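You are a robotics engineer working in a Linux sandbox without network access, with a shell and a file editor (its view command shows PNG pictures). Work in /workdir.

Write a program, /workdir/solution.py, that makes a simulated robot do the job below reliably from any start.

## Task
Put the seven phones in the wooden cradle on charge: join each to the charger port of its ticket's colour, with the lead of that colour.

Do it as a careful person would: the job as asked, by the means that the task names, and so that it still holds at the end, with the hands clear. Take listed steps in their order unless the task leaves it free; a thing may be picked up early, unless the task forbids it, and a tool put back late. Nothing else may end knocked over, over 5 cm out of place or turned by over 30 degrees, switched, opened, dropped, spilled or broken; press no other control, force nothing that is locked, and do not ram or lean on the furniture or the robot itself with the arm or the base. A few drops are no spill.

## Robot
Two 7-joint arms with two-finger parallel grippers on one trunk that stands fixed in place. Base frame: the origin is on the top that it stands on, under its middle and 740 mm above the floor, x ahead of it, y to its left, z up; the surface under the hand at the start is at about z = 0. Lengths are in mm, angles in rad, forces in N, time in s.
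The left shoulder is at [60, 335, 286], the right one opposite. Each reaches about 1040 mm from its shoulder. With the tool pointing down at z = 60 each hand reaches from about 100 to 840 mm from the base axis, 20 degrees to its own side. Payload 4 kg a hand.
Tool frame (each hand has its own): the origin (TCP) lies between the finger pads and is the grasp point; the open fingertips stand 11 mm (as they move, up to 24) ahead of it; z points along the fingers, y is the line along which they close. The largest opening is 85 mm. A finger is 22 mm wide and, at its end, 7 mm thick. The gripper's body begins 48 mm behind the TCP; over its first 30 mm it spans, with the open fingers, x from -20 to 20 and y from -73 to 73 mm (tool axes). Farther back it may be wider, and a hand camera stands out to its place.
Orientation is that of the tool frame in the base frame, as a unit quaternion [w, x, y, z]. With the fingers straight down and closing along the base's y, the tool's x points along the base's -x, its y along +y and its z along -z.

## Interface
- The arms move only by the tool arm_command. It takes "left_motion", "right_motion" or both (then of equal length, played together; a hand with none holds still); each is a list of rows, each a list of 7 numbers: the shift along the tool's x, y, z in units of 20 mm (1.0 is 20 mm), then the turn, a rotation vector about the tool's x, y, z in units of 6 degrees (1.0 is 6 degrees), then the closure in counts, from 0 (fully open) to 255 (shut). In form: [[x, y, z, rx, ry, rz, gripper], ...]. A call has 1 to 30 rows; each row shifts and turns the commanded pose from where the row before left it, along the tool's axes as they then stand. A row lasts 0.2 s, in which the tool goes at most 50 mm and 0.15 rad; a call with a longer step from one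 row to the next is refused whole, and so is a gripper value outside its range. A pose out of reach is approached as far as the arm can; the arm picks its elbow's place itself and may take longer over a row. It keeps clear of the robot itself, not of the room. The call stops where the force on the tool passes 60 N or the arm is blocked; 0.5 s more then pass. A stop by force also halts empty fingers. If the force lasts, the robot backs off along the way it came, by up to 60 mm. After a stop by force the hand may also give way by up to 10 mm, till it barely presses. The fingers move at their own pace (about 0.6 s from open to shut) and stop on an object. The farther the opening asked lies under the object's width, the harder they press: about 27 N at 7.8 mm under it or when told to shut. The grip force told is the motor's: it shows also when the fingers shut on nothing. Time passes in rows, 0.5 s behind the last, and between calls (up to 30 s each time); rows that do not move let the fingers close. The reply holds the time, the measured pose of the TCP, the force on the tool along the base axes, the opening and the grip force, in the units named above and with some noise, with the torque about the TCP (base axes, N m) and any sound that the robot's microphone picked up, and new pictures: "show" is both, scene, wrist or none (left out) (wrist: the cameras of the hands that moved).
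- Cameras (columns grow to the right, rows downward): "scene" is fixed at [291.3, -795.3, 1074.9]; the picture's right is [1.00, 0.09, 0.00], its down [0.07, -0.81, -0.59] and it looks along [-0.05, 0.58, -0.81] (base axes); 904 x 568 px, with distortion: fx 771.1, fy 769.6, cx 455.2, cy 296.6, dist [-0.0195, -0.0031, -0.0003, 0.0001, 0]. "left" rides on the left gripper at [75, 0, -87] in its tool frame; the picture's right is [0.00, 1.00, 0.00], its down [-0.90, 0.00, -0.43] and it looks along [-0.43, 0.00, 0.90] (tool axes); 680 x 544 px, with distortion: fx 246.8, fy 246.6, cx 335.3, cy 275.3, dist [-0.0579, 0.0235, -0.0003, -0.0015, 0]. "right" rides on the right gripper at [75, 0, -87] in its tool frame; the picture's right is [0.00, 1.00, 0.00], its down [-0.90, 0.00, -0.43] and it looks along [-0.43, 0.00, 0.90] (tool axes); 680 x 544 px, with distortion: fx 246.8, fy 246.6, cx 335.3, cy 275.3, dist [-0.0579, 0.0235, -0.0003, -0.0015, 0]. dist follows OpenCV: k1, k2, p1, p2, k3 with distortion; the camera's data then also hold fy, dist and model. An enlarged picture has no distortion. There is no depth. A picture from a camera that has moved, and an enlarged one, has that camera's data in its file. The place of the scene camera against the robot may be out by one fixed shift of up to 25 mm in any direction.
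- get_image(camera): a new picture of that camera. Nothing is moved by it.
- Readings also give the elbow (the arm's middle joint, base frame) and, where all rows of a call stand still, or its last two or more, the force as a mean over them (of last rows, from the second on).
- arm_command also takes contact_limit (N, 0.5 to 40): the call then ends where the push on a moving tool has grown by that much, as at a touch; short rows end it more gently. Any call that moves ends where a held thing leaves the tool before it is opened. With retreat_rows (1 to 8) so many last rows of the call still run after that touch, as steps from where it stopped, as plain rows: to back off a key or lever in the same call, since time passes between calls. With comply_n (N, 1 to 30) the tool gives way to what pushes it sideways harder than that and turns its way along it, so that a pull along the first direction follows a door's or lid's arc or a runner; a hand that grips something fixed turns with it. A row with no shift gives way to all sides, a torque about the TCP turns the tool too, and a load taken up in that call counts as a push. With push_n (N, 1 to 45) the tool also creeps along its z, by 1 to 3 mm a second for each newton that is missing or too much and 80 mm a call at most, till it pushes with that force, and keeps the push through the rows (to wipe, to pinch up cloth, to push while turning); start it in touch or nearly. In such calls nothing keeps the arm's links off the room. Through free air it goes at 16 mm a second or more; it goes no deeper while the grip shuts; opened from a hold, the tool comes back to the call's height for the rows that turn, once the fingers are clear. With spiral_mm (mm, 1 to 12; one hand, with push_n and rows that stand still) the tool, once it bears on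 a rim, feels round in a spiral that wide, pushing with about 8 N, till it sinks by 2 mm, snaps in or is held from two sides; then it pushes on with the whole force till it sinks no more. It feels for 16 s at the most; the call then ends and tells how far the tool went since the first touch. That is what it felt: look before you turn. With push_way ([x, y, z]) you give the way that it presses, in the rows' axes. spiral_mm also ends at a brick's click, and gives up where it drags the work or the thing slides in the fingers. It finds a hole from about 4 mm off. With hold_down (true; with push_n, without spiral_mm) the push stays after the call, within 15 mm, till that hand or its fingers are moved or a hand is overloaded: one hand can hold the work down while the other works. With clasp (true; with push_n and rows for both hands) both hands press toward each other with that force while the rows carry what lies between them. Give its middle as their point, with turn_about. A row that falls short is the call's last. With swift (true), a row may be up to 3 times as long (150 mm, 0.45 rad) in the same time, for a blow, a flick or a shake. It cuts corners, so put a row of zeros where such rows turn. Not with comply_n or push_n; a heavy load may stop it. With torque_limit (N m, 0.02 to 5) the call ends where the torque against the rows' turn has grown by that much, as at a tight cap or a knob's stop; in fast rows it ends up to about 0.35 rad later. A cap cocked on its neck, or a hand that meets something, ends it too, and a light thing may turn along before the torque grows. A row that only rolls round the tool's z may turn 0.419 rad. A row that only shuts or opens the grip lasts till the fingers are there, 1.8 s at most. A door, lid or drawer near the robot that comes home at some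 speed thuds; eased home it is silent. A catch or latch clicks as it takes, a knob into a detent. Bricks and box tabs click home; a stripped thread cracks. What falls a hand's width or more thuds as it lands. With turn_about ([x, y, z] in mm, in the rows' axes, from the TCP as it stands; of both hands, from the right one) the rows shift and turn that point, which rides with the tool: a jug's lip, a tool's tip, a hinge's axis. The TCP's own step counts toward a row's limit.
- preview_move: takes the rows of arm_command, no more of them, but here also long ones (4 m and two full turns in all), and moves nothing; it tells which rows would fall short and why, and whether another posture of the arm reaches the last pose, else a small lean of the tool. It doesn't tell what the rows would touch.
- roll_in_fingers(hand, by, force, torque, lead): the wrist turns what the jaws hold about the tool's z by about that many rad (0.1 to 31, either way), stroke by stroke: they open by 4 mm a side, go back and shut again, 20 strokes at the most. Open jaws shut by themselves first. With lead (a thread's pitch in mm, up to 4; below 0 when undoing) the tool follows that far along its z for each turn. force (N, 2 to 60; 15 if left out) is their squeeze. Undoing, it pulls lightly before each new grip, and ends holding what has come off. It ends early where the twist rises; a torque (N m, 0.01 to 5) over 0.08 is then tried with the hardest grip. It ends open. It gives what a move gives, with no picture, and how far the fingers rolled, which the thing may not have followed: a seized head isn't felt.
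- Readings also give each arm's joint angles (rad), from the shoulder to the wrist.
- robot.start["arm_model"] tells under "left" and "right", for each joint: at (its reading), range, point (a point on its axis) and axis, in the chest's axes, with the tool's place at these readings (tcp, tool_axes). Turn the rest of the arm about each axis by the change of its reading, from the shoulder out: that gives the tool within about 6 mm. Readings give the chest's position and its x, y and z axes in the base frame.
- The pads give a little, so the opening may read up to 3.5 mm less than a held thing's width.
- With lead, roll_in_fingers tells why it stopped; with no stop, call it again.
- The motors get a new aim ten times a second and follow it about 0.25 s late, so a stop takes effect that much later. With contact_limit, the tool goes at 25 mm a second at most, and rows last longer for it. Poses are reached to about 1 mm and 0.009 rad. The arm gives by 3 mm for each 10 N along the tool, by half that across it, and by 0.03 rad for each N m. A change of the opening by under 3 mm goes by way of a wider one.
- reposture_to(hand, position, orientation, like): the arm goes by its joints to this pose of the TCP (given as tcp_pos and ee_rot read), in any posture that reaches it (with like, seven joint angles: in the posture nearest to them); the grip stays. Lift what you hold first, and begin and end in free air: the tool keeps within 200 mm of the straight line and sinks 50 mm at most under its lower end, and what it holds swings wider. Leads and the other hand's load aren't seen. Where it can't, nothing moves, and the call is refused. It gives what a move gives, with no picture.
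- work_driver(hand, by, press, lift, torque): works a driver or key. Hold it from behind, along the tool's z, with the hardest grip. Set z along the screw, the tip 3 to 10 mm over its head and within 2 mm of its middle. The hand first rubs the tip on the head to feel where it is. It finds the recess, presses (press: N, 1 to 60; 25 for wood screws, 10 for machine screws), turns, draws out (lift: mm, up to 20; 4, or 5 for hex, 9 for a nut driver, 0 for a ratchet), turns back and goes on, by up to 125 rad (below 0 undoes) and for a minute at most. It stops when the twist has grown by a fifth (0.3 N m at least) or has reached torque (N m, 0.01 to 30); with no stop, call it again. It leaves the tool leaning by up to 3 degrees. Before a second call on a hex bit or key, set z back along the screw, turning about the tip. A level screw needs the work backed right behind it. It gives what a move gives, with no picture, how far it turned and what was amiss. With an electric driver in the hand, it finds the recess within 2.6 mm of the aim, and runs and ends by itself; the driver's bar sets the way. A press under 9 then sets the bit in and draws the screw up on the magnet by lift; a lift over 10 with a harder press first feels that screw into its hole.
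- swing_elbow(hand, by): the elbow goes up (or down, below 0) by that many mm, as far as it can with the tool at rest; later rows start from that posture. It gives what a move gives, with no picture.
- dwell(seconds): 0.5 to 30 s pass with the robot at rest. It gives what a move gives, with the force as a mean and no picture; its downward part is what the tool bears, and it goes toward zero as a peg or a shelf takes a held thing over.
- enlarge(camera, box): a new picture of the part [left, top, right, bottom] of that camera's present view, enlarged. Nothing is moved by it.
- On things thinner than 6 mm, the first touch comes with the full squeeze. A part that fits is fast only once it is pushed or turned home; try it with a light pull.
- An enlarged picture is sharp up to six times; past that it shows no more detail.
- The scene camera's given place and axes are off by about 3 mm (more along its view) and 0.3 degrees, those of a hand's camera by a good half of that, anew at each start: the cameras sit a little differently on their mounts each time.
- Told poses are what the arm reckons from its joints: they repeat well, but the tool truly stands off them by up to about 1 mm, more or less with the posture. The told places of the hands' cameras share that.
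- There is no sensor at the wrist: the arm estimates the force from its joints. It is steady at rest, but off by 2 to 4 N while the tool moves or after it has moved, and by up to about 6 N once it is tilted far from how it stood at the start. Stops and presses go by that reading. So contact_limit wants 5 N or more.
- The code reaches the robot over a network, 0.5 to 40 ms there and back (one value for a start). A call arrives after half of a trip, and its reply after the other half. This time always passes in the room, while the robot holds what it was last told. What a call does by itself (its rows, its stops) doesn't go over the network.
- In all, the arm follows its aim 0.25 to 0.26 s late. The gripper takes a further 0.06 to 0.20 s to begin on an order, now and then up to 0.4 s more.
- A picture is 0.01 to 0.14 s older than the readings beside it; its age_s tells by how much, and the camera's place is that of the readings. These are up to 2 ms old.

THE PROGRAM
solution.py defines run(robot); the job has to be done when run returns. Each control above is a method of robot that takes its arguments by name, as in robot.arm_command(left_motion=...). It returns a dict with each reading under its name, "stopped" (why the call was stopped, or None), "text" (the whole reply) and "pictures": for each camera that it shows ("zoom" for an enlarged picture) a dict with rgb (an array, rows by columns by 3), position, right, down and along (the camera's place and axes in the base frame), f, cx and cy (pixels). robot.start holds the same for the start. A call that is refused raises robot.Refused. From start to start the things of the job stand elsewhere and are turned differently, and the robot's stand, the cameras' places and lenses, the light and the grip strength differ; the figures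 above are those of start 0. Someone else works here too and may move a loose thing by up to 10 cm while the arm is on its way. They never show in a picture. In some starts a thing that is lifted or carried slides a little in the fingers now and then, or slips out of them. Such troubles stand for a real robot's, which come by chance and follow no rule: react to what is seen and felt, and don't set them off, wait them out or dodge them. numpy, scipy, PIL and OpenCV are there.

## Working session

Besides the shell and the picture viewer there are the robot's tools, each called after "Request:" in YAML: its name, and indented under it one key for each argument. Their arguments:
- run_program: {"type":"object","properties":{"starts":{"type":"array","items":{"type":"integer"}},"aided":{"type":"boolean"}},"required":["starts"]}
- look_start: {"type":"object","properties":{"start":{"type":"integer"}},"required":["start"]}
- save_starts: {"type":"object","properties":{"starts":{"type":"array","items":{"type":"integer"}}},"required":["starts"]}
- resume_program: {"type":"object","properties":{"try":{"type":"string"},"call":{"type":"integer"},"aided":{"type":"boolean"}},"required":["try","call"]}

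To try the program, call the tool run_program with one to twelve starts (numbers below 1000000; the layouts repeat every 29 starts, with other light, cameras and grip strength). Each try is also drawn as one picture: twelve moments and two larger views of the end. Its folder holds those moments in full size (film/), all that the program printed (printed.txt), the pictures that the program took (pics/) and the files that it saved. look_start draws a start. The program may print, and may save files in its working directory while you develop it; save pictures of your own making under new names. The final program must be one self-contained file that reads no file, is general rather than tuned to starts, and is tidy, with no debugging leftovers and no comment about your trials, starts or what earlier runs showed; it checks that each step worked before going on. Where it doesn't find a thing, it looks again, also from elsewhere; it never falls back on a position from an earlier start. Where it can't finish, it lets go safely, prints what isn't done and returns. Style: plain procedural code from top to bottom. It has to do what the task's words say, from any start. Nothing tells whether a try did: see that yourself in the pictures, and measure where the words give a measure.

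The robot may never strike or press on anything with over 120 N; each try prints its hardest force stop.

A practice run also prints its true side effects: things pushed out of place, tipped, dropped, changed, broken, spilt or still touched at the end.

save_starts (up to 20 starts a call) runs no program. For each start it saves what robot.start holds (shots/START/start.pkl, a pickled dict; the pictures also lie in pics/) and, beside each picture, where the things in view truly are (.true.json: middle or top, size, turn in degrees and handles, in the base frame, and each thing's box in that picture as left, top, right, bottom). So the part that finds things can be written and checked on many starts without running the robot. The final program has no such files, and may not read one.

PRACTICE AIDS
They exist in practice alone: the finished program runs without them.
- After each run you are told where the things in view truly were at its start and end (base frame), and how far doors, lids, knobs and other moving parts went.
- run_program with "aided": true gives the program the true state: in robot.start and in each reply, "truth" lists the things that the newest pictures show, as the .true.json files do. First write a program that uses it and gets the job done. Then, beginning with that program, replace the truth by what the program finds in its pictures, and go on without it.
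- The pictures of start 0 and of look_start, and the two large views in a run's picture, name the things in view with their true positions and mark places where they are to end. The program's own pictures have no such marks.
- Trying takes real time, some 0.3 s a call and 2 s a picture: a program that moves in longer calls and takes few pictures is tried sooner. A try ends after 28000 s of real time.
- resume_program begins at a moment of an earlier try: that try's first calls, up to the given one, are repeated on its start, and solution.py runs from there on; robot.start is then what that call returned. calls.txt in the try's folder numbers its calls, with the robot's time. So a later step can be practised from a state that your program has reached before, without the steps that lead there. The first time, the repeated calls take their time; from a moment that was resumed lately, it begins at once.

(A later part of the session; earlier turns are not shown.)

```bash
cd /workdir && cat w/build.sh && w/build.sh && wc -l solution.py src/*.py && cat src/90_run.py
```

```text
#!/bin/sh
# usage: build.sh [final | extra.py ...]
cd /workdir
if [ "$1" = final ]; then cat src/*.py > solution.py; else cat src/*.py w/dev.py "$@" > solution.py; fi
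python3 -m py_compile solution.py && rm -rf __pycache__ && wc -l solution.py
1369 solution.py
  1369 solution.py
    49 src/00_head.py
   194 src/20_pictures.py
   144 src/30_robot.py
   145 src/40_survey.py
   117 src/45_bench.py
   123 src/50_plugs.py
   157 src/60_grasp.py
   143 src/70_insert.py
   198 src/90_run.py
  2639 total


# ---------------------------------------------------------------- the job

def side_of(job, colour, kind):
    return from_charger(job, job.ports[colour, kind].centre)[1]


def loose_ends(job, colour):
    return [kind for kind in BODY if (colour, kind) not in job.seated]


def landing_side(job, colour):
    """How far left of the charger's middle a lead's free plug is to lie: to the right of all that is plugged in."""
    port = side_of(job, colour, "wide")
    return max(min([port - 75] + [side_of(job, *key) - 100 for key in job.seated if key[0] != colour]), port - 125)


def lead_in_the_way(job, bench, colour):
    """A loose lead that has to be put aside before this one is plugged in, or None."""
    loose = [other for other in COLOURS if len(loose_ends(job, other)) == 2 and job.leads[other].put_aside < 3]
    ahead, left, _ = np.moveaxis(from_charger(job, bench.points), -1, 0)
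    ends = [side_of(job, colour, kind) for kind in BODY]
    needed = (ahead > -200) & (left > min(landing_side(job, colour), *ends) - 35) & (left < max(ends) + 35)
    blockers = [other for other in loose if other != colour and (bench.leads[other] & needed).sum() > 40]
    blockers.sort(key=lambda other: -left[bench.leads[other]].mean())
    return next((top for other in blockers + [colour] if (top := topmost(bench, other, loose)) != colour), None)


def guesses_on(bench, colour, kind="wide"):
    guesses = distinct(plugs_in_mask(bench.leads[colour], bench.points, colour), 0.5)
    return sorted(guesses, key=lambda guess: -guess.score - 0.15 * (guess.kind == kind))


def take_lead(job, colour, guesses, hand=None, goal=None):
    """Looks closely at the places where plugs of a lead are thought to lie, and takes the best grip there."""
    taker, best, looked = None, None, []
    for guess in guesses[:4]:
        if any(np.linalg.norm(guess.centre - spot) < 45 for spot in looked):
            continue
        looked.append(guess.centre)
        looker = hand or hand_for(job, guess.centre, goal)
        use_hand(job, looker)
        pics = close_views(job, looker, guess.centre, angles_of(guess.axes)[0])
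        grip = plan_grip(job, looker, plugs_in_views(job, pics, colour, guess.centre), clutter_in_views(pics, guess.centre))
        if grip and (best is None or grip.score > best.score):
            taker, best = looker, grip
        if best and best.room > 0 and best.held.kind == loose_ends(job, colour)[0]:
            break
    if best is None:
        raise Setback(f"no plug of the {colour} lead was found that can be gripped")
    if taker is not looker:
        use_hand(job, taker)
    set_opening(taker, best.opening)
    travel(taker, best.position + 48 * Z, best.axes)
    take_grip(job, taker, best)
    shift(taker, 12 * Z, step=6)
    job.leads[colour].twisted &= best.held.width != CABLE
    return taker


def lay_aside(job, hand, ahead):
    """Lays the held lead crosswise on the free bench to the left of the cradle."""
    way = 1 if hand.held.axes[0, 0] < 0 else -1
    end = 1 if hand.held.kind == "wide" else -1
    spread = SPREAD + 24 * (hand.held.width == CABLE)
    spot = on_bench(job, min(ahead - way * end * spread / 2, ROOM[0] - 80), 405 + way * (75 - abs(hand.held.centre[0])))
    lower_lead(job, hand, spot, way * np.pi / 2 + 0.1 * end)
    put_down(hand)


def lay_out(job, hand, ahead):
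    """Lays the held lead where its wide plug can be gripped well: aside if that suits, or else beside its port."""
    if hand.side > 0 and ahead is not None and hand.held.axes[0, 0] < 0:
        lay_aside(job, hand, ahead)
    else:
        side = landing_side(job, hand.held.colour) + 25 - SPREAD * (hand.held.kind == "narrow")
        lower_lead(job, hand, on_bench(job, -50 - abs(hand.held.centre[0]), side), 0)
        put_down(hand)


def plug_lies_near(hand, spot):
    """Whether the free plug of the held lead lies near a spot and points ahead."""
    points = patch(spot, 70, 3)
    mask = labels_at(look_at(hand, spot, 190), points) == number_of(hand.held.colour)
    return any(guess.score > 0.6 and np.linalg.norm(guess.centre - spot) < 40 and guess.axes[0, 0] > 0.3
               for guess in plugs_in_mask(mask, points, hand.held.colour))


def start_lead(job, bench, colour):
    """Takes a lead up; if it is held well by its wide plug, lays the rest down beside the port and plugs that in."""
    lead, landing = job.leads[colour], landing_side(job, colour)
    lane = on_bench(job, -60, landing + SPREAD)
    hand = take_lead(job, colour, guesses_on(bench, colour), goal=lane)
    if hand.held.ready and hand.held.kind == "wide":
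        lower_lead(job, hand, lane, 0)
        lead.twisted = lead.lowered < 2 and not plug_lies_near(hand, on_bench(job, -70, landing, 3))
        lead.lowered += 1
        if not lead.twisted and plug_in(job, hand):
            return
    lay_out(job, hand, free_strip(job, bench, colour))


def finish_lead(job, colour, kind, search):
    """Plugs in the end of a lead that is still loose, or lays it where it can be gripped better."""
    landing = SimpleNamespace(centre=on_bench(job, -55, landing_side(job, colour), 3), axes=attitude(-0.4))
    guesses = guesses_on(map_bench(job), colour, kind) if search else [landing]
    hand = take_lead(job, colour, guesses, goal=job.ports[colour, kind].centre)
    if not (hand.held.ready and plug_in(job, hand)):
        spot = landing.centre - abs(hand.held.centre[0]) * landing.axes[:, 0]
        travel(hand, *leaning(hand, at_height(spot, CLEAR_HEIGHT), landing.axes @ hand.held.axes.T))
        put_down(hand)


def work_on(job, colour):
    """Takes the next step with a lead."""
    lead, loose = job.leads[colour], loose_ends(job, colour)
    lead.steps += 1
    if len(loose) == 2:
        lead.tries, bench = 0, map_bench(job)
        blocker = lead_in_the_way(job, bench, colour)
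        ahead = free_strip(job, bench, blocker) if blocker else None
        if ahead is None:
            start_lead(job, bench, colour)
        else:
            job.leads[blocker].put_aside += 1
            lay_aside(job, take_lead(job, blocker, guesses_on(bench, blocker), hand=job.hands[0]), ahead)
    elif lead.tries < 4:
        lead.tries += 1
        finish_lead(job, colour, loose[0], search=lead.tries > 1)
    else:
        ahead = free_strip(job, map_bench(job), colour)
        lay_out(job, unplug(job, colour, next(kind for kind in BODY if kind not in loose)), ahead)


def check_seat(job, colour, kind):
    """Looks at a plug that was pushed home; if it seems not to be, feels for it and plugs it in anew."""
    if not looks_seated(job, colour, kind):
        job.leads[colour].tries = 1
        hand = unplug(job, colour, kind)
        if not plug_in(job, hand):
            raise Setback(f"the {kind} plug of the {colour} lead does not go home")


def let_go(job):
    """After a setback: sets down what a hand still holds, and lifts the hands off."""
    for hand in job.hands:
        try:
            if holds(hand):
                put_down(hand)
            elif hand.grip == 255:
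                release(hand)
            if hand.position[2] < CLEAR_HEIGHT - 5:
                lift_hand(hand)
        except job.setbacks as setback:
            print("Setback:", setback)


def attempt(job, step, *details):
    try:
        step(job, *details)
    except job.setbacks as setback:
        print("Setback:", setback)
        let_go(job)


def survey(job):
    for hand in job.hands:
        take_home_posture(hand)
    for hand in job.hands:
        calibrate_camera(hand)
    job.ports = find_ports(job.hands)
    wide = [port for (_, kind), port in job.ports.items() if kind == "wide"]
    job.charger = SimpleNamespace(centre=np.mean([port.centre for port in wide], 0), axes=wide[0].axes)
    job.hands[0].elbow_limit = on_bench(job, 0, ROOM[1] - 75)[1]


def run(robot):
    job = SimpleNamespace(hands=[new_hand(robot, name) for name in ("left", "right")], charger=None, seated=set(),
                          missed=[], setbacks=(Setback, robot.Refused),
                          leads={colour: SimpleNamespace(steps=0, tries=0, lowered=0, put_aside=0, twisted=False)
                                 for colour in COLOURS})
    for _ in range(3):
        if job.charger is None:
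            attempt(job, survey)
    order = sorted(COLOURS, key=lambda colour: -side_of(job, colour, "wide")) if job.charger else []
    while waiting := [colour for colour in order if loose_ends(job, colour) and job.leads[colour].steps < STEPS]:
        attempt(job, work_on, waiting[0])
        if any(hand.heard_pop for hand in job.hands) or len(job.seated) == len(job.ports):
            for hand in job.hands:
                hand.heard_pop = False
            for colour, kind in sorted(job.seated, key=lambda key: -side_of(job, *key)):
                attempt(job, check_seat, colour, kind)
    for hand in job.hands:
        attempt(job, lambda _: rest_hand(hand))
    for colour in COLOURS:
        for kind in loose_ends(job, colour):
            print(f"Not done: the {kind} plug of the {colour} lead is not in its port.")
```

Request:
run_program:
  starts: [101,102,103,104,105,106,107,108]

```text
start 101: the program ran to its end; ended at 938 s after 557 calls; force stops 0; side effects: none; picture: runs/022_start101/film.png
truly, at the start (base frame, mm): blue charging lead middle [250.0, 206.0, 2.0]; blue wide plug middle [344.0, 230.0, 4.0], turned -87.0 degrees; blue narrow plug middle [345.0, 190.0, 4.0], turned -87.0 degrees; yellow charging lead middle [281.0, 347.0, 3.0]; yellow wide plug middle [362.0, 409.0, 4.0], turned -59.0 degrees; yellow narrow plug middle [366.0, 373.0, 4.0], turned -57.0 degrees; red charging lead middle [259.0, 287.0, 3.0]; red wide plug middle [349.0, 298.0, 5.0], turned -99.0 degrees; red narrow plug middle [358.0, 271.0, 4.0], turned -91.0 degrees; white charging lead middle [189.0, 70.0, 2.0]; white wide plug middle [286.0, 77.0, 4.0], turned -98.0 degrees; white narrow plug middle [280.0, 37.0, 4.0], turned -98.0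 degrees; green charging lead middle [182.0, 8.0, 2.0]; green wide plug middle [279.0, -4.0, 4.0], turned -109.0 degrees; green narrow plug middle [265.0, -42.0, 4.0], turned -109.0 degrees; purple charging lead middle [227.0, 149.0, 2.0]
truly, at the end (base frame, mm): blue charging lead middle [344.0, 311.0, 49.0]; blue wide plug middle [387.0, 231.0, 25.0], turned -94.0 degrees; blue narrow plug middle [458.0, 358.0, 73.0], turned -90.0 degrees; yellow charging lead middle [352.0, 254.0, 29.0]; yellow wide plug middle [388.0, 280.0, 26.0], turned -90.0 degrees; yellow narrow plug middle [458.0, 282.0, 73.0], turned -90.0 degrees; red charging lead middle [341.0, 181.0, 61.0]; red wide plug middle [388.0, 130.0, 26.0], turned -90.0 degrees; red narrow plug middle [458.0, 206.0, 73.0], turned -90.0 degrees; white charging lead middle [344.0, 143.0, 28.0]; white wide plug middle [388.0, 180.0, 26.0], turned -90.0 degrees; white narrow plug middle [458.0, 130.0, 73.0], turned -90.0 degrees; green charging lead middle [342.0, 26.0, 64.0]; green wide plug middle [388.0, -20.0, 26.0], turned -90.0 degrees; green narrow plug middle [458.0, 54.0, 73.0], turned -90.0 degrees; purple charging lead middle [341.0, 16.0, 31.0]

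start 102: the program ran to its end; ended at 1124 s after 637 calls; force stops 0; side effects: none; picture: runs/022_start102/film.png
truly, at the start (base frame, mm): blue charging lead middle [282.0, 97.0, 2.0]; blue wide plug middle [377.0, 74.0, 4.0], turned -115.0 degrees; blue narrow plug middle [359.0, 39.0, 4.0], turned -115.0 degrees; yellow charging lead middle [183.0, 216.0, 2.0]; yellow wide plug middle [280.0, 225.0, 4.0], turned -97.0 degrees; yellow narrow plug middle [274.0, 185.0, 4.0], turned -97.0 degrees; red charging lead middle [277.0, 150.0, 4.0]; red wide plug middle [358.0, 209.0, 4.0], turned -74.0 degrees; red narrow plug middle [368.0, 170.0, 4.0], turned -74.0 degrees; white charging lead middle [197.0, -116.0, 2.0]; white wide plug middle [284.0, -72.0, 4.0], turned -74.0 degrees; white narrow plug middle [293.0, -110.0, 4.0], turned -74.0 degrees; green charging lead middle [269.0, -164.0, 2.0]; green wide plug middle [361.0, -130.0, 4.0], turned -82.0 degrees; green narrow plug middle [365.0, -170.0, 4.0], turned -82.0 degrees; purple charging lead middle [252.0, -25.0, 2.0]
truly, at the end (base frame, mm): blue charging lead middle [345.0, 158.0, 51.0]; blue wide plug middle [388.0, 80.0, 26.0], turned -90.0 degrees; blue narrow plug middle [458.0, 208.0, 73.0], turned -90.0 degrees; yellow charging lead middle [350.0, 104.0, 29.0]; yellow wide plug middle [388.0, 130.0, 26.0], turned -90.0 degrees; yellow narrow plug middle [458.0, 132.0, 73.0], turned -90.0 degrees; red charging lead middle [343.0, 24.0, 64.0]; red wide plug middle [388.0, -20.0, 26.0], turned -90.0 degrees; red narrow plug middle [458.0, 56.0, 73.0], turned -90.0 degrees; white charging lead middle [344.0, -7.0, 28.0]; white wide plug middle [388.0, 30.0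, 26.0], turned -90.0 degrees; white narrow plug middle [458.0, -19.0, 73.0], turned -90.0 degrees; green charging lead middle [351.0, 362.0, 2.0]; green wide plug middle [331.0, 460.0, 4.0], turned 0.0 degrees; green narrow plug middle [374.0, 453.0, 4.0], turned 1.0 degrees; purple charging lead middle [282.0, -88.0, 9.0]
too many steps

start 103: the program ran to its end; ended at 920 s after 558 calls; force stops 0; side effects: none; picture: runs/022_start103/film.png
truly, at the start (base frame, mm): blue charging lead middle [177.0, 158.0, 3.0]; blue wide plug middle [272.0, 178.0, 5.0], turned -91.0 degrees; blue narrow plug middle [272.0, 136.0, 4.0], turned -91.0 degrees; yellow charging lead middle [234.0, 336.0, 2.0]; yellow wide plug middle [321.0, 381.0, 4.0], turned -75.0 degrees; yellow narrow plug middle [330.0, 342.0, 4.0], turned -75.0 degrees; red charging lead middle [240.0, 208.0, 2.0]; red wide plug middle [308.0, 278.0, 4.0], turned -56.0 degrees; red narrow plug middle [329.0, 244.0, 4.0], turned -56.0 degrees; white charging lead middle [196.0, -8.0, 2.0]; white wide plug middle [288.0, 27.0, 4.0], turned -78.0 degrees; white narrow plug middle [290.0, -12.0, 4.0], turned -80.0 degrees; green charging lead middle [181.0, -89.0, 2.0]; green wide plug middle [269.0, -59.0, 4.0], turned -81.0 degrees; green narrow plug middle [280.0, -96.0, 4.0], turned -87.0 degrees; purple charging lead middle [200.0, 80.0, 2.0]
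truly, at the end (base frame, mm): blue charging lead middle [294.0, 258.0, 50.0]; blue wide plug middle [339.0, 180.0, 26.0], turned -90.0 degrees; blue narrow plug middle [408.0, 308.0, 73.0], turned -90.0 degrees; yellow charging lead middle [301.0, 203.0, 29.0]; yellow wide plug middle [338.0, 230.0, 26.0], turned -90.0 degrees; yellow narrow plug middle [408.0, 232.0, 72.0], turned -90.0 degrees; red charging lead middle [293.0, 134.0, 59.0]; red wide plug middle [338.0, 80.0, 26.0], turned -90.0 degrees; red narrow plug middle [408.0, 156.0, 73.0], turned -90.0 degrees; white charging lead middle [295.0, 94.0, 28.0]; white wide plug middle [338.0, 130.0, 26.0], turned -90.0 degrees; white narrow plug middle [408.0, 80.0, 73.0], turned -91.0 degrees; green charging lead middle [292.0, -24.0, 65.0]; green wide plug middle [338.0, -70.0, 26.0], turned -90.0 degrees; green narrow plug middle [408.0, 4.0, 73.0], turned -90.0 degrees; purple charging lead middle [289.0, -32.0, 34.0]

start 104: the program ran to its end; ended at 953 s after 584 calls; force stops 0; side effects: none; picture: runs/022_start104/film.png
truly, at the start (base frame, mm): blue charging lead middle [265.0, 9.0, 2.0]; blue wide plug middle [362.0, 22.0, 4.0], turned -94.0 degrees; blue narrow plug middle [358.0, -18.0, 4.0], turned -94.0 degrees; yellow charging lead middle [279.0, 153.0, 2.0]; yellow wide plug middle [361.0, 195.0, 4.0], turned -64.0 degrees; yellow narrow plug middle [378.0, 158.0, 4.0], turned -64.0 degrees; red charging lead middle [198.0, 112.0, 2.0]; red wide plug middle [296.0, 108.0, 4.0], turned -104.0 degrees; red narrow plug middle [285.0, 69.0, 4.0], turned -104.0 degrees; white charging lead middle [270.0, -165.0, 2.0]; white wide plug middle [360.0, -125.0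, 4.0], turned -78.0 degrees; white narrow plug middle [367.0, -165.0, 4.0], turned -78.0 degrees; green charging lead middle [182.0, -233.0, 2.0]; green wide plug middle [275.0, -203.0, 4.0], turned -84.0 degrees; green narrow plug middle [277.0, -243.0, 4.0], turned -84.0 degrees; purple charging lead middle [250.0, -70.0, 2.0]
truly, at the end (base frame, mm): blue charging lead middle [344.0, 108.0, 49.0]; blue wide plug middle [388.0, 30.0, 26.0], turned -90.0 degrees; blue narrow plug middle [458.0, 158.0, 73.0], turned -90.0 degrees; yellow charging lead middle [335.0, 81.0, 60.0]; yellow wide plug middle [388.0, 80.0, 26.0], turned -90.0 degrees; yellow narrow plug middle [458.0, 82.0, 73.0], turned -90.0 degrees; red charging lead middle [343.0, -14.0, 59.0]; red wide plug middle [387.0, -70.0, 26.0], turned -90.0 degrees; red narrow plug middle [458.0, 6.0, 73.0], turned -90.0 degrees; white charging lead middle [349.0, -61.0, 27.0]; white wide plug middle [389.0, -20.0, 26.0], turned -90.0 degrees; white narrow plug middle [457.0, -70.0, 73.0], turned -91.0 degrees; green charging lead middle [342.0, -171.0, 63.0]; green wide plug middle [389.0, -220.0, 26.0], turned -90.0 degrees; green narrow plug middle [458.0, -146.0, 73.0], turned -90.0 degrees; purple charging lead middle [341.0, -183.0, 31.0]

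start 105: the program ran to its end; ended at 900 s after 555 calls; force stops 0; side effects: none; picture: runs/022_start105/film.png
truly, at the start (base frame, mm): blue charging lead middle [277.0, 107.0, 2.0]; blue wide plug middle [374.0, 121.0, 4.0], turned -93.0 degrees; blue narrow plug middle [370.0, 81.0, 4.0], turned -93.0 degrees; yellow charging lead middle [241.0, 283.0, 4.0]; yellow wide plug middle [333.0, 319.0, 4.0], turned -81.0 degrees; yellow narrow plug middle [337.0, 266.0, 4.0], turned -87.0 degrees; red charging lead middle [261.0, 232.0, 2.0]; red wide plug middle [357.0, 228.0, 4.0], turned -105.0 degrees; red narrow plug middle [349.0, 189.0, 4.0], turned -105.0 degrees; white charging lead middle [271.0, -44.0, 2.0]; white wide plug middle [368.0, -30.0, 4.0], turned -94.0 degrees; white narrow plug middle [364.0, -70.0, 4.0], turned -94.0 degrees; green charging lead middle [186.0, -72.0, 2.0]; green wide plug middle [279.0, -100.0, 4.0], turned -119.0 degrees; green narrow plug middle [259.0, -134.0, 4.0], turned -119.0 degrees; purple charging lead middle [205.0, 46.0, 2.0]
truly, at the end (base frame, mm): blue charging lead middle [345.0, 208.0, 51.0]; blue wide plug middle [388.0, 130.0, 26.0], turned -90.0 degrees; blue narrow plug middle [458.0, 258.0, 73.0], turned -90.0 degrees; yellow charging lead middle [350.0, 154.0, 29.0]; yellow wide plug middle [388.0, 180.0, 26.0], turned -90.0 degrees; yellow narrow plug middle [458.0, 182.0, 73.0], turned -90.0 degrees; red charging lead middle [343.0, 84.0, 59.0]; red wide plug middle [389.0, 30.0, 26.0], turned -90.0 degrees; red narrow plug middle [458.0, 106.0, 73.0], turned -90.0 degrees; white charging lead middle [345.0, 43.0, 28.0]; white wide plug middle [388.0, 80.0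, 26.0], turned -90.0 degrees; white narrow plug middle [458.0, 30.0, 73.0], turned -91.0 degrees; green charging lead middle [341.0, -72.0, 64.0]; green wide plug middle [387.0, -120.0, 26.0], turned -90.0 degrees; green narrow plug middle [458.0, -46.0, 73.0], turned -90.0 degrees; purple charging lead middle [341.0, -84.0, 31.0]

start 106: the program ran to its end; ended at 929 s after 565 calls; force stops 0; side effects: none; picture: runs/022_start106/film.png
truly, at the start (base frame, mm): blue charging lead middle [199.0, 67.0, 3.0]; blue wide plug middle [295.0, 71.0, 5.0], turned -99.0 degrees; blue narrow plug middle [289.0, 34.0, 4.0], turned -99.0 degrees; yellow charging lead middle [169.0, 243.0, 2.0]; yellow wide plug middle [264.0, 265.0, 4.0], turned -88.0 degrees; yellow narrow plug middle [264.0, 225.0, 4.0], turned -88.0 degrees; red charging lead middle [232.0, 112.0, 3.0]; red wide plug middle [314.0, 167.0, 4.0], turned -66.0 degrees; red narrow plug middle [326.0, 131.0, 4.0], turned -67.0 degrees; white charging lead middle [175.0, -111.0, 2.0]; white wide plug middle [267.0, -79.0, 4.0], turned -83.0 degrees; white narrow plug middle [271.0, -119.0, 4.0], turned -83.0 degrees; green charging lead middle [197.0, -197.0, 2.0]; green wide plug middle [286.0, -155.0, 4.0], turned -77.0 degrees; green narrow plug middle [294.0, -194.0, 4.0], turned -77.0 degrees; purple charging lead middle [206.0, -16.0, 2.0]
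truly, at the end (base frame, mm): blue charging lead middle [295.0, 158.0, 50.0]; blue wide plug middle [338.0, 80.0, 26.0], turned -90.0 degrees; blue narrow plug middle [408.0, 208.0, 73.0], turned -90.0 degrees; yellow charging lead middle [299.0, 105.0, 30.0]; yellow wide plug middle [337.0, 130.0, 27.0], turned -91.0 degrees; yellow narrow plug middle [408.0, 132.0, 73.0], turned -90.0 degrees; red charging lead middle [293.0, 35.0, 58.0]; red wide plug middle [338.0, -20.0, 26.0], turned -90.0 degrees; red narrow plug middle [408.0, 56.0, 73.0], turned -90.0 degrees; white charging lead middle [295.0, -6.0, 28.0]; white wide plug middle [338.0, 30.0, 26.0], turned -90.0 degrees; white narrow plug middle [408.0, -20.0, 73.0], turned -91.0 degrees; green charging lead middle [292.0, -120.0, 64.0]; green wide plug middle [338.0, -170.0, 27.0], turned -90.0 degrees; green narrow plug middle [408.0, -96.0, 73.0], turned -90.0 degrees; purple charging lead middle [291.0, -134.0, 32.0]

start 107: the program ran to its end; ended at 977 s after 591 calls; force stops 0; side effects: none; picture: runs/022_start107/film.png
truly, at the start (base frame, mm): blue charging lead middle [159.0, -7.0, 2.0]; blue wide plug middle [251.0, 25.0, 4.0], turned -83.0 degrees; blue narrow plug middle [255.0, -15.0, 4.0], turned -83.0 degrees; yellow charging lead middle [214.0, 188.0, 2.0]; yellow wide plug middle [312.0, 183.0, 4.0], turned -105.0 degrees; yellow narrow plug middle [300.0, 145.0, 4.0], turned -105.0 degrees; red charging lead middle [234.0, 55.0, 2.0]; red wide plug middle [326.0, 87.0, 4.0], turned -83.0 degrees; red narrow plug middle [330.0, 47.0, 4.0], turned -83.0 degrees; white charging lead middle [203.0, -158.0, 2.0]; white wide plug middle [295.0, -123.0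, 4.0], turned -81.0 degrees; white narrow plug middle [299.0, -163.0, 4.0], turned -81.0 degrees; green charging lead middle [216.0, -253.0, 2.0]; green wide plug middle [301.0, -204.0, 4.0], turned -72.0 degrees; green narrow plug middle [312.0, -243.0, 4.0], turned -72.0 degrees; purple charging lead middle [215.0, -45.0, 2.0]
truly, at the end (base frame, mm): blue wide plug middle [338.0, 31.0, 25.0], turned -94.0 degrees; blue narrow plug middle [408.0, 158.0, 73.0], turned -90.0 degrees; yellow charging lead middle [301.0, 55.0, 29.0]; yellow wide plug middle [338.0, 80.0, 26.0], turned -90.0 degrees; yellow narrow plug middle [408.0, 82.0, 73.0], turned -90.0 degrees; red charging lead middle [292.0, -15.0, 57.0]; red wide plug middle [338.0, -70.0, 26.0], turned -90.0 degrees; red narrow plug middle [408.0, 6.0, 73.0], turned -90.0 degrees; white charging lead middle [300.0, -61.0, 27.0]; white wide plug middle [339.0, -20.0, 26.0], turned -90.0 degrees; white narrow plug middle [408.0, -70.0, 73.0], turned -90.0 degrees; green wide plug middle [339.0, -220.0, 26.0], turned -90.0 degrees; green narrow plug middle [408.0, -146.0, 73.0], turned -90.0 degrees; purple charging lead middle [296.0, -207.0, 32.0]; purple wide plug middle [339.0, -120.0, 26.0], turned -90.0 degrees; purple narrow plug middle [407.0, -224.0, 72.0], turned -85.0 degrees

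start 108: the program ran to its end; ended at 1134 s after 686 calls; force stops 0; side effects: none; picture: runs/022_start108/film.png
truly, at the start (base frame, mm): blue charging lead middle [248.0, 156.0, 3.0]; blue wide plug middle [346.0, 176.0, 4.0], turned -89.0 degrees; blue narrow plug middle [340.0, 136.0, 4.0], turned -90.0 degrees; yellow charging lead middle [204.0, 360.0, 2.0]; yellow wide plug middle [299.0, 336.0, 4.0], turned -116.0 degrees; yellow narrow plug middle [280.0, 301.0, 4.0], turned -116.0 degrees; red charging lead middle [224.0, 261.0, 2.0]; red wide plug middle [321.0, 253.0, 4.0], turned -107.0 degrees; red narrow plug middle [308.0, 215.0, 4.0], turned -107.0 degrees; white charging lead middle [254.0, -14.0, 2.0]; white wide plug middle [345.0, 21.0, 4.0], turned -80.0 degrees; white narrow plug middle [350.0, -18.0, 4.0], turned -80.0 degrees; green charging lead middle [206.0, -71.0, 2.0]; green wide plug middle [302.0, -53.0, 4.0], turned -91.0 degrees; green narrow plug middle [300.0, -93.0, 4.0], turned -91.0 degrees; purple charging lead middle [240.0, 104.0, 4.0]
truly, at the end (base frame, mm): blue charging lead middle [345.0, 258.0, 50.0]; blue wide plug middle [389.0, 180.0, 26.0], turned -90.0 degrees; blue narrow plug middle [458.0, 308.0, 73.0], turned -90.0 degrees; yellow charging lead middle [350.0, 204.0, 29.0]; yellow wide plug middle [389.0, 230.0, 26.0], turned -90.0 degrees; yellow narrow plug middle [458.0, 232.0, 73.0], turned -90.0 degrees; red charging lead middle [343.0, 134.0, 59.0]; red wide plug middle [389.0, 80.0, 26.0], turned -90.0 degrees; red narrow plug middle [458.0, 156.0, 73.0], turned -90.0 degrees; white charging lead middle [345.0, 93.0, 28.0]; white wide plug middle [389.0, 130.0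, 26.0], turned -90.0 degrees; white narrow plug middle [458.0, 80.0, 73.0], turned -91.0 degrees; green charging lead middle [342.0, -22.0, 63.0]; green wide plug middle [388.0, -70.0, 26.0], turned -90.0 degrees; green narrow plug middle [458.0, 4.0, 73.0], turned -90.0 degrees; purple charging lead middle [341.0, -33.0, 30.0]
```

```bash
cd /workdir && python3 w/lg.py 022; for s in 101 102 103 104 105 106 107 108; do echo "== $s"; cat runs/022_start$s/printed.txt | head -20; done
```

```text
start101 [bl] 36:Ple [pu] 65:Ple [re] 93:Ple 110:Sye 138:Fye 164:Sbl 195:Fbl 221:Swh 250:Fwh [gr] 286:Ple 303:Sre 333:Fre 359:Spu 388:Fpu 416:Sor 447:For 474:Sgr 504:Fgr #556 t938  END real 1388.95 cpu 40.89

start102 [re] 35:Ple [bl] 62:Ple 80:Sye 108:Fye [pu] 144:Ple 161:Sbl 190:Fbl 216:Swh 245:Fwh [gr] 282:Ple 299:Sre 329:Fre 357:Spu TWIST 376:LAYle 376:Ple 394:Spu pinch 404:LAYle 404:Ple 421:Spu TWIST 440:LAYle 440:Ple 458:Spu pinch 468:LAYle 468:Ple 485:Spu 513:Fpu !520 no plug of purple lead was found that can be gripped! 520:Fpu !538 grip on purple lead missed! 539:Fpu !557 grip on purple lead missed! 558:Fpu !576 grip on purple lead missed! 584:UNPLUGpu {590 pop} 591:LAYri 609:Spu #637 t1124  END real 1608.06 cpu 47.03

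start103 [bl] 36:Ple [re] 65:Ple 82:Sye 111:Fye [pu] 147:Ple 164:Sbl 194:Fbl 220:Swh 249:Fwh [gr] 286:Ple 304:Sre 334:Fre 360:Spu 390:Fpu 418:Sor 447:For 474:Sgr 505:Fgr #557 t920  END real 1330.20 cpu 40.10

start104 [re] 35:Ple [bl] 62:Ple 80:Sye 108:Fye [pu] 144:Ple 161:Sbl 190:Fbl 216:Swh 245:Fwh [gr] 282:Ple 300:Sre 330:Fre [or] 368:Ple 386:Spu 415:Fpu 443:Sor 472:For 500:Sgr 531:Fgr #583 t953  END real 1431.65 cpu 42.09

start105 [re] 35:Ple [bl] 62:Ple 80:Sye 109:Fye [pu] 146:Ple 163:Sbl 192:Fbl 218:Swh 246:Fwh [gr] 282:Ple 300:Sre 330:Fre 356:Spu 385:Fpu 413:Sor 445:For 472:Sgr 502:Fgr #554 t900  END real 1358.87 cpu 40.73

start106 [bl] 35:Ple [re] 63:Ple 80:Sye 114:Fye [pu] 150:Ple 168:Sbl 197:Fbl 223:Swh 252:Fwh [gr] 289:Ple 307:Sre 337:Fre 365:Spu 394:Fpu 422:Sor 454:For 481:Sgr 512:Fgr #564 t929  END real 1379.97 cpu 40.14

start107 [re] 35:Ple [bl] 63:Ple [pu] 90:Ple 108:Sye 136:Fye 162:Sbl 192:Fbl 218:Swh 247:Fwh [gr] 284:Ple 302:Sre pinch 312:LAYle 312:Ple 329:Sre 365:Fre 393:Spu 422:Fpu 450:Sor 479:For 508:Sgr 538:Fgr #590 t977  END real 1478.00 cpu 43.14

start108 [re] 35:Ple [pu] 63:Ple [bl] pinch 91:Ple {103 thud} 108:Sye 136:Fye 164:Sbl pinch 174:LAYle 174:Ple 191:Sbl !201 grip on blue lead missed! 208:Sbl TWIST 226:LAYle 226:Ple 243:Sbl pinch 253:LAYle 253:Ple 270:Sbl pinch 280:LAYle 280:Ple 297:Sbl 326:Fbl 352:Swh 380:Fwh [gr] 417:Ple 434:Sre 464:Fre 490:Spu 519:Fpu 547:Sor 576:For 603:Sgr 633:Fgr #685 t1134  END real 1672.05 cpu 48.75

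== 101
== 102
too many steps
== 103
== 104
== 105
== 106
== 107
== 108
```

View /workdir/runs/022_start101/film.png

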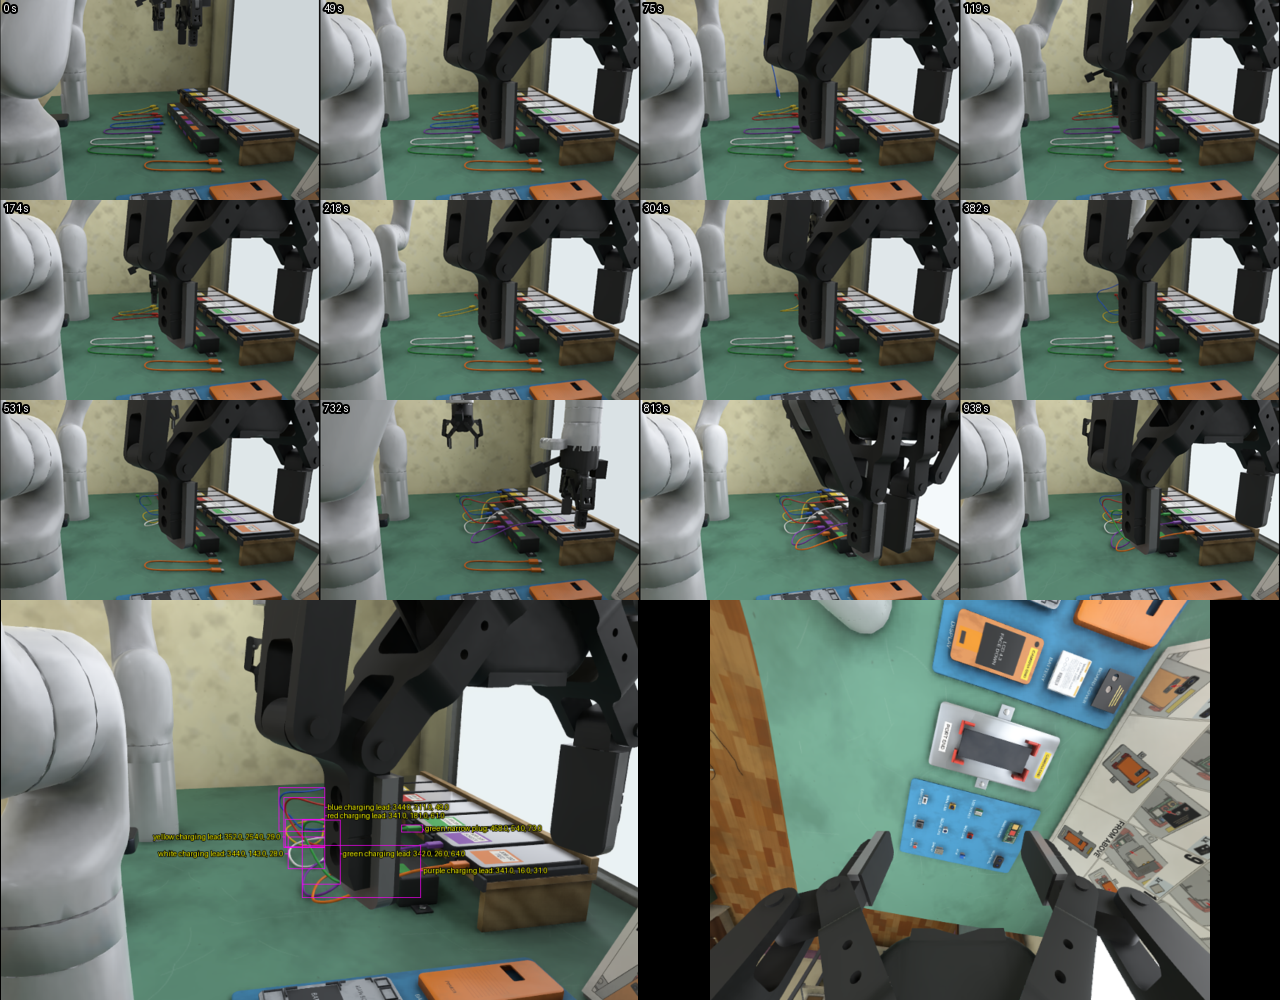

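```bash
cd /workdir && cat w/dev.py && cat w/v.py && ls runs/022_start101/ runs/022_start101/pics | tail -20
```

```text
# ================= DEV ONLY =================
from builtins import print as _print
import pickle as _pickle, copy as _copy, time as _time
_D = SimpleNamespace(n=0, clock=0.0, log=open('log.txt', 'w'), rec=open('rec.pkl', 'wb'), depth=0, wall=470, setbacks=0, limit=6, steps=11, truth=None)
np.set_printoptions(precision=2, suppress=True, linewidth=200)
def _lite(v, d=0):
        if 'rgb' in v: return {k: x for k, x in v.items() if not (isinstance(x, np.ndarray) and x.size > 20)}
        if 'pictures' in v: return {k: x for k, x in v.items() if k in ('stopped', 'clock')}
        return {k: _lite(x, d+1) for k, x in v.items()}
    if isinstance(v, SimpleNamespace):
        return SimpleNamespace(**{k: _lite(x, d+1) for k, x in vars(v).items() if k not in ('robot', 'lens', 'bare', 'leads') and not (isinstance(x, np.ndarray) and x.size > 30000) and not callable(x)})
    if isinstance(v, (list, tuple)): return type(v)(_lite(x, d+1) for x in v)
    if callable(v): return None
    return v
def _short(v):
        if 'rgb' in v: return 'pic%s' % v.get('n')
        if 'pictures' in v: return 'reply(%s)' % v['stopped']
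        return '{%d}' % len(v)
    if isinstance(v, SimpleNamespace):
        if hasattr(v, 'side'): return v.name
        if hasattr(v, 'hands'): return 'job'
        if hasattr(v, 'bare'): return ''
        out = []
        for k, x in vars(v).items():
            if k == 'axes' and x is not None:
                a = x if x[2, 2] > -0.5 else FINGERS_DOWN @ x
                out.append('ypr' + str(np.degrees(angles_of(a)).round(1)))
            elif k in ('colour', 'kind', 'centre'): out.append(_short(x))
            else: out.append(k + '=' + _short(x))
        return '<' + ' '.join(out) + '>'
    if isinstance(v, (list, tuple)):
        return '[%d]' % len(v) if len(v) > 4 else '(' + ', '.join(_short(x) for x in v) + ')'
    if isinstance(v, np.ndarray): return str(v) if v.size <= 4 else 'A%s' % (v.shape,)
    if isinstance(v, (float, np.floating)): return '%.2f' % v
    return str(v)
def LOG(*a):
    print('#%d t%.0f' % (_D.n, _D.clock), '  ' * _D.depth, *[x if isinstance(x, str) else _short(x) for x in a], file=_D.log, flush=True)
def _watch(name):
    f = globals().get(name)
    if f is None: return
    def g(*a, **k):
        before, n0 = _copy.deepcopy(_lite(a)), _D.n
        args = ' '.join(_short(x) for x in a if not (isinstance(x, SimpleNamespace) and hasattr(x, 'hands')))
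        if name in _OUTER: LOG('>' + name, args)
        if name == 'work_on' and a[0].leads[a[1]].steps >= _D.steps: raise SystemError('too many steps')
        _D.depth += 1
        try: r = f(*a, **k)
        finally: _D.depth -= 1
        if name == 'look_at_held': LOG(name, a[0].held, r)
        elif name == 'map_bench': LOG(name)
        elif name == 'take_grip': LOG('picked w', a[1].width)
        elif name == 'seat_gap': LOG(name, a[2], a[3], r)
        else: LOG(name, '' if name in _OUTER or name in _NOARGS else args, '=', r)
        if name == 'find_ports': _D.wall = r['red', 'wide'].centre[1] + 500
        _pickle.dump((name, n0, _D.n, before, _lite(r)), _D.rec); _D.rec.flush()
        return r
    globals()[name] = g
_OUTER = ('work_on', 'lay_aside', 'start_lead', 'finish_lead', 'lay_out', 'unplug', 'plug_in')
_NOARGS = ('fit_fingers', 'fit_row', 'measure_port', 'plugs_in_views', 'plan_grip', 'find_ports', 'map_bench', 'lead_in_the_way', 'free_strip', 'guesses_on', 'take_grip', 'way_past_cables', 'plug_lies_near')
for _n in _NOARGS + _OUTER + ('look_at_held', 'seat_gap'): _watch(_n)
def print(*a, **k):
    if 'file' in k: return _print(*a, **k)
    LOG('PRINT', *[str(x) for x in a])
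    if a and str(a[0]).startswith('Setback'):
        _D.setbacks += 1
        if _D.setbacks > _D.limit: raise SystemError('too many setbacks')
    else: _print(*a)
_prepared = prepared
def prepared(hand, pic):
    pic.update(n=_D.n, balance=hand.balance, hand=hand.name, tcp=hand.position, tool=hand.axes, width=hand.width)
    _pickle.dump(('pic', _D.n, _D.n, None, _lite(dict(pic, position=pic['position'] - hand.axes @ hand.camera_error))), _D.rec)
    return _prepared(hand, pic)
class _Robot:
    def __init__(self, robot): self.r, self.start, self.Refused = robot, robot.start, robot.Refused
    def __getattr__(self, name):
        def call(**k):
            _D.n += 1
            r = getattr(self.r, name)(**k)
            _D.clock = r.get('clock', _D.clock)
            h = 'left' if 'left_motion' in k else 'right'
            extra = [l for l in r['text'].split('\n') if l.strip() and not l.startswith(('left', 'right', 'chest', 'clock', 'stops so far', 'hardest press'))]
            if name == 'arm_command' and (r['stopped'] or extra or 'contact_limit' in k or 'push_n' in k or np.linalg.norm(r[h + '_force']) > 8):
                LOG('move', h, np.array(r[h + '_tcp_pos']), 'F', np.array(r[h + '_force']), 'w', r[h + '_grip_width'], ' | '.join(extra).replace('the force on the tool changed by as much as was asked','limit').split('; the commanded')[0][:200])
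            if name == 'swing_elbow' or name == 'arm_command' and h == 'left' and r['left_elbow'][1] > _D.wall - 20: LOG('ELBOW', name, 'rel %.0f' % (r['left_elbow'][1] - _D.wall + 500), np.array(r['left_elbow']), np.array(r['left_tcp_pos']), 'j7', r['left_joint angles'][6], extra if name == 'swing_elbow' else '')
            if name == 'arm_command' and r[h + '_elbow'][2] < 330: LOG('LOWELBOW', h, np.array(r[h + '_elbow']), np.array(r[h + '_tcp_pos']))
            return r
        return call
def DEV_SNAP(job):
    job.hands[0].robot.get_image(camera='scene'); LOG('scene')
_run = run
def run(robot):
    t = _time.time()
    try: _run(_Robot(robot)); robot.enlarge(camera='scene', box=[400, 60, 760, 400])
    except SystemError as e: _print(e)
    finally: LOG('END real', _time.time() - t, 'cpu', _time.process_time())
from lib import *
# usage: v.py cols run:call ...  shows the latest picture at or before that call, with seen plugs and the planned grip
def show(run,n):
    R=records(run); pics=[r for r in R if r[0]=='pic' and r[1]<=n]
    calls=[int(l.split()[0]) for l in open(f'/workdir/runs/{run}/calls.txt') if 'enlarge' in l or 'get_image' in l]
    k=max(c for c in calls if c<=n); im=cv2.imread(picfile(run,k))
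    if not pics or pics[-1][1]!=k: return tag(im[::-1,::-1].copy(),f'{run[4:]} {k}')
    p=pics[-1][4]
    for name,n0,n1,a,r in R:
        if n1==k and name=='plugs_in_views':
            for q in r: draw_plug(im,p,q)
        if n1==k and name=='plan_grip' and r is not None:
            for s in (-1,1):
                c=[r.position+r.axes@(u,s*(r.opening/2+v),FINGERTIP) for u,v in ((-11,0),(11,0),(11,7),(-11,7))]
                cv2.polylines(im,[project(p,np.array(c)).round().astype(np.int32)],True,(0,0,0),2,cv2.LINE_AA)
    return tag(im,f'{run[4:]} {k}')
if __name__=='__main__':
    cols=int(sys.argv[1]); L=[]
    for a in sys.argv[2:]:
        run,ns=a.split(':'); run=os.path.basename(glob.glob('/workdir/runs/'+run.replace('s','_start'))[0])
        L+=[show(run,int(n)) for n in ns.split(',')]
    mont(L,'/workdir/w/m.png',cols,w=min(1800//cols,680),gamma=0.85)
590_zoom.json
590_zoom.png
592_zoom.json
592_zoom.png
594_zoom.json
594_zoom.png
596_zoom.json
596_zoom.png
598_zoom.json
598_zoom.png
600_zoom.json
600_zoom.png
603_zoom.json
603_zoom.png
605_zoom.json
605_zoom.png
607_zoom.json
607_zoom.png
609_zoom.json
609_zoom.png
```

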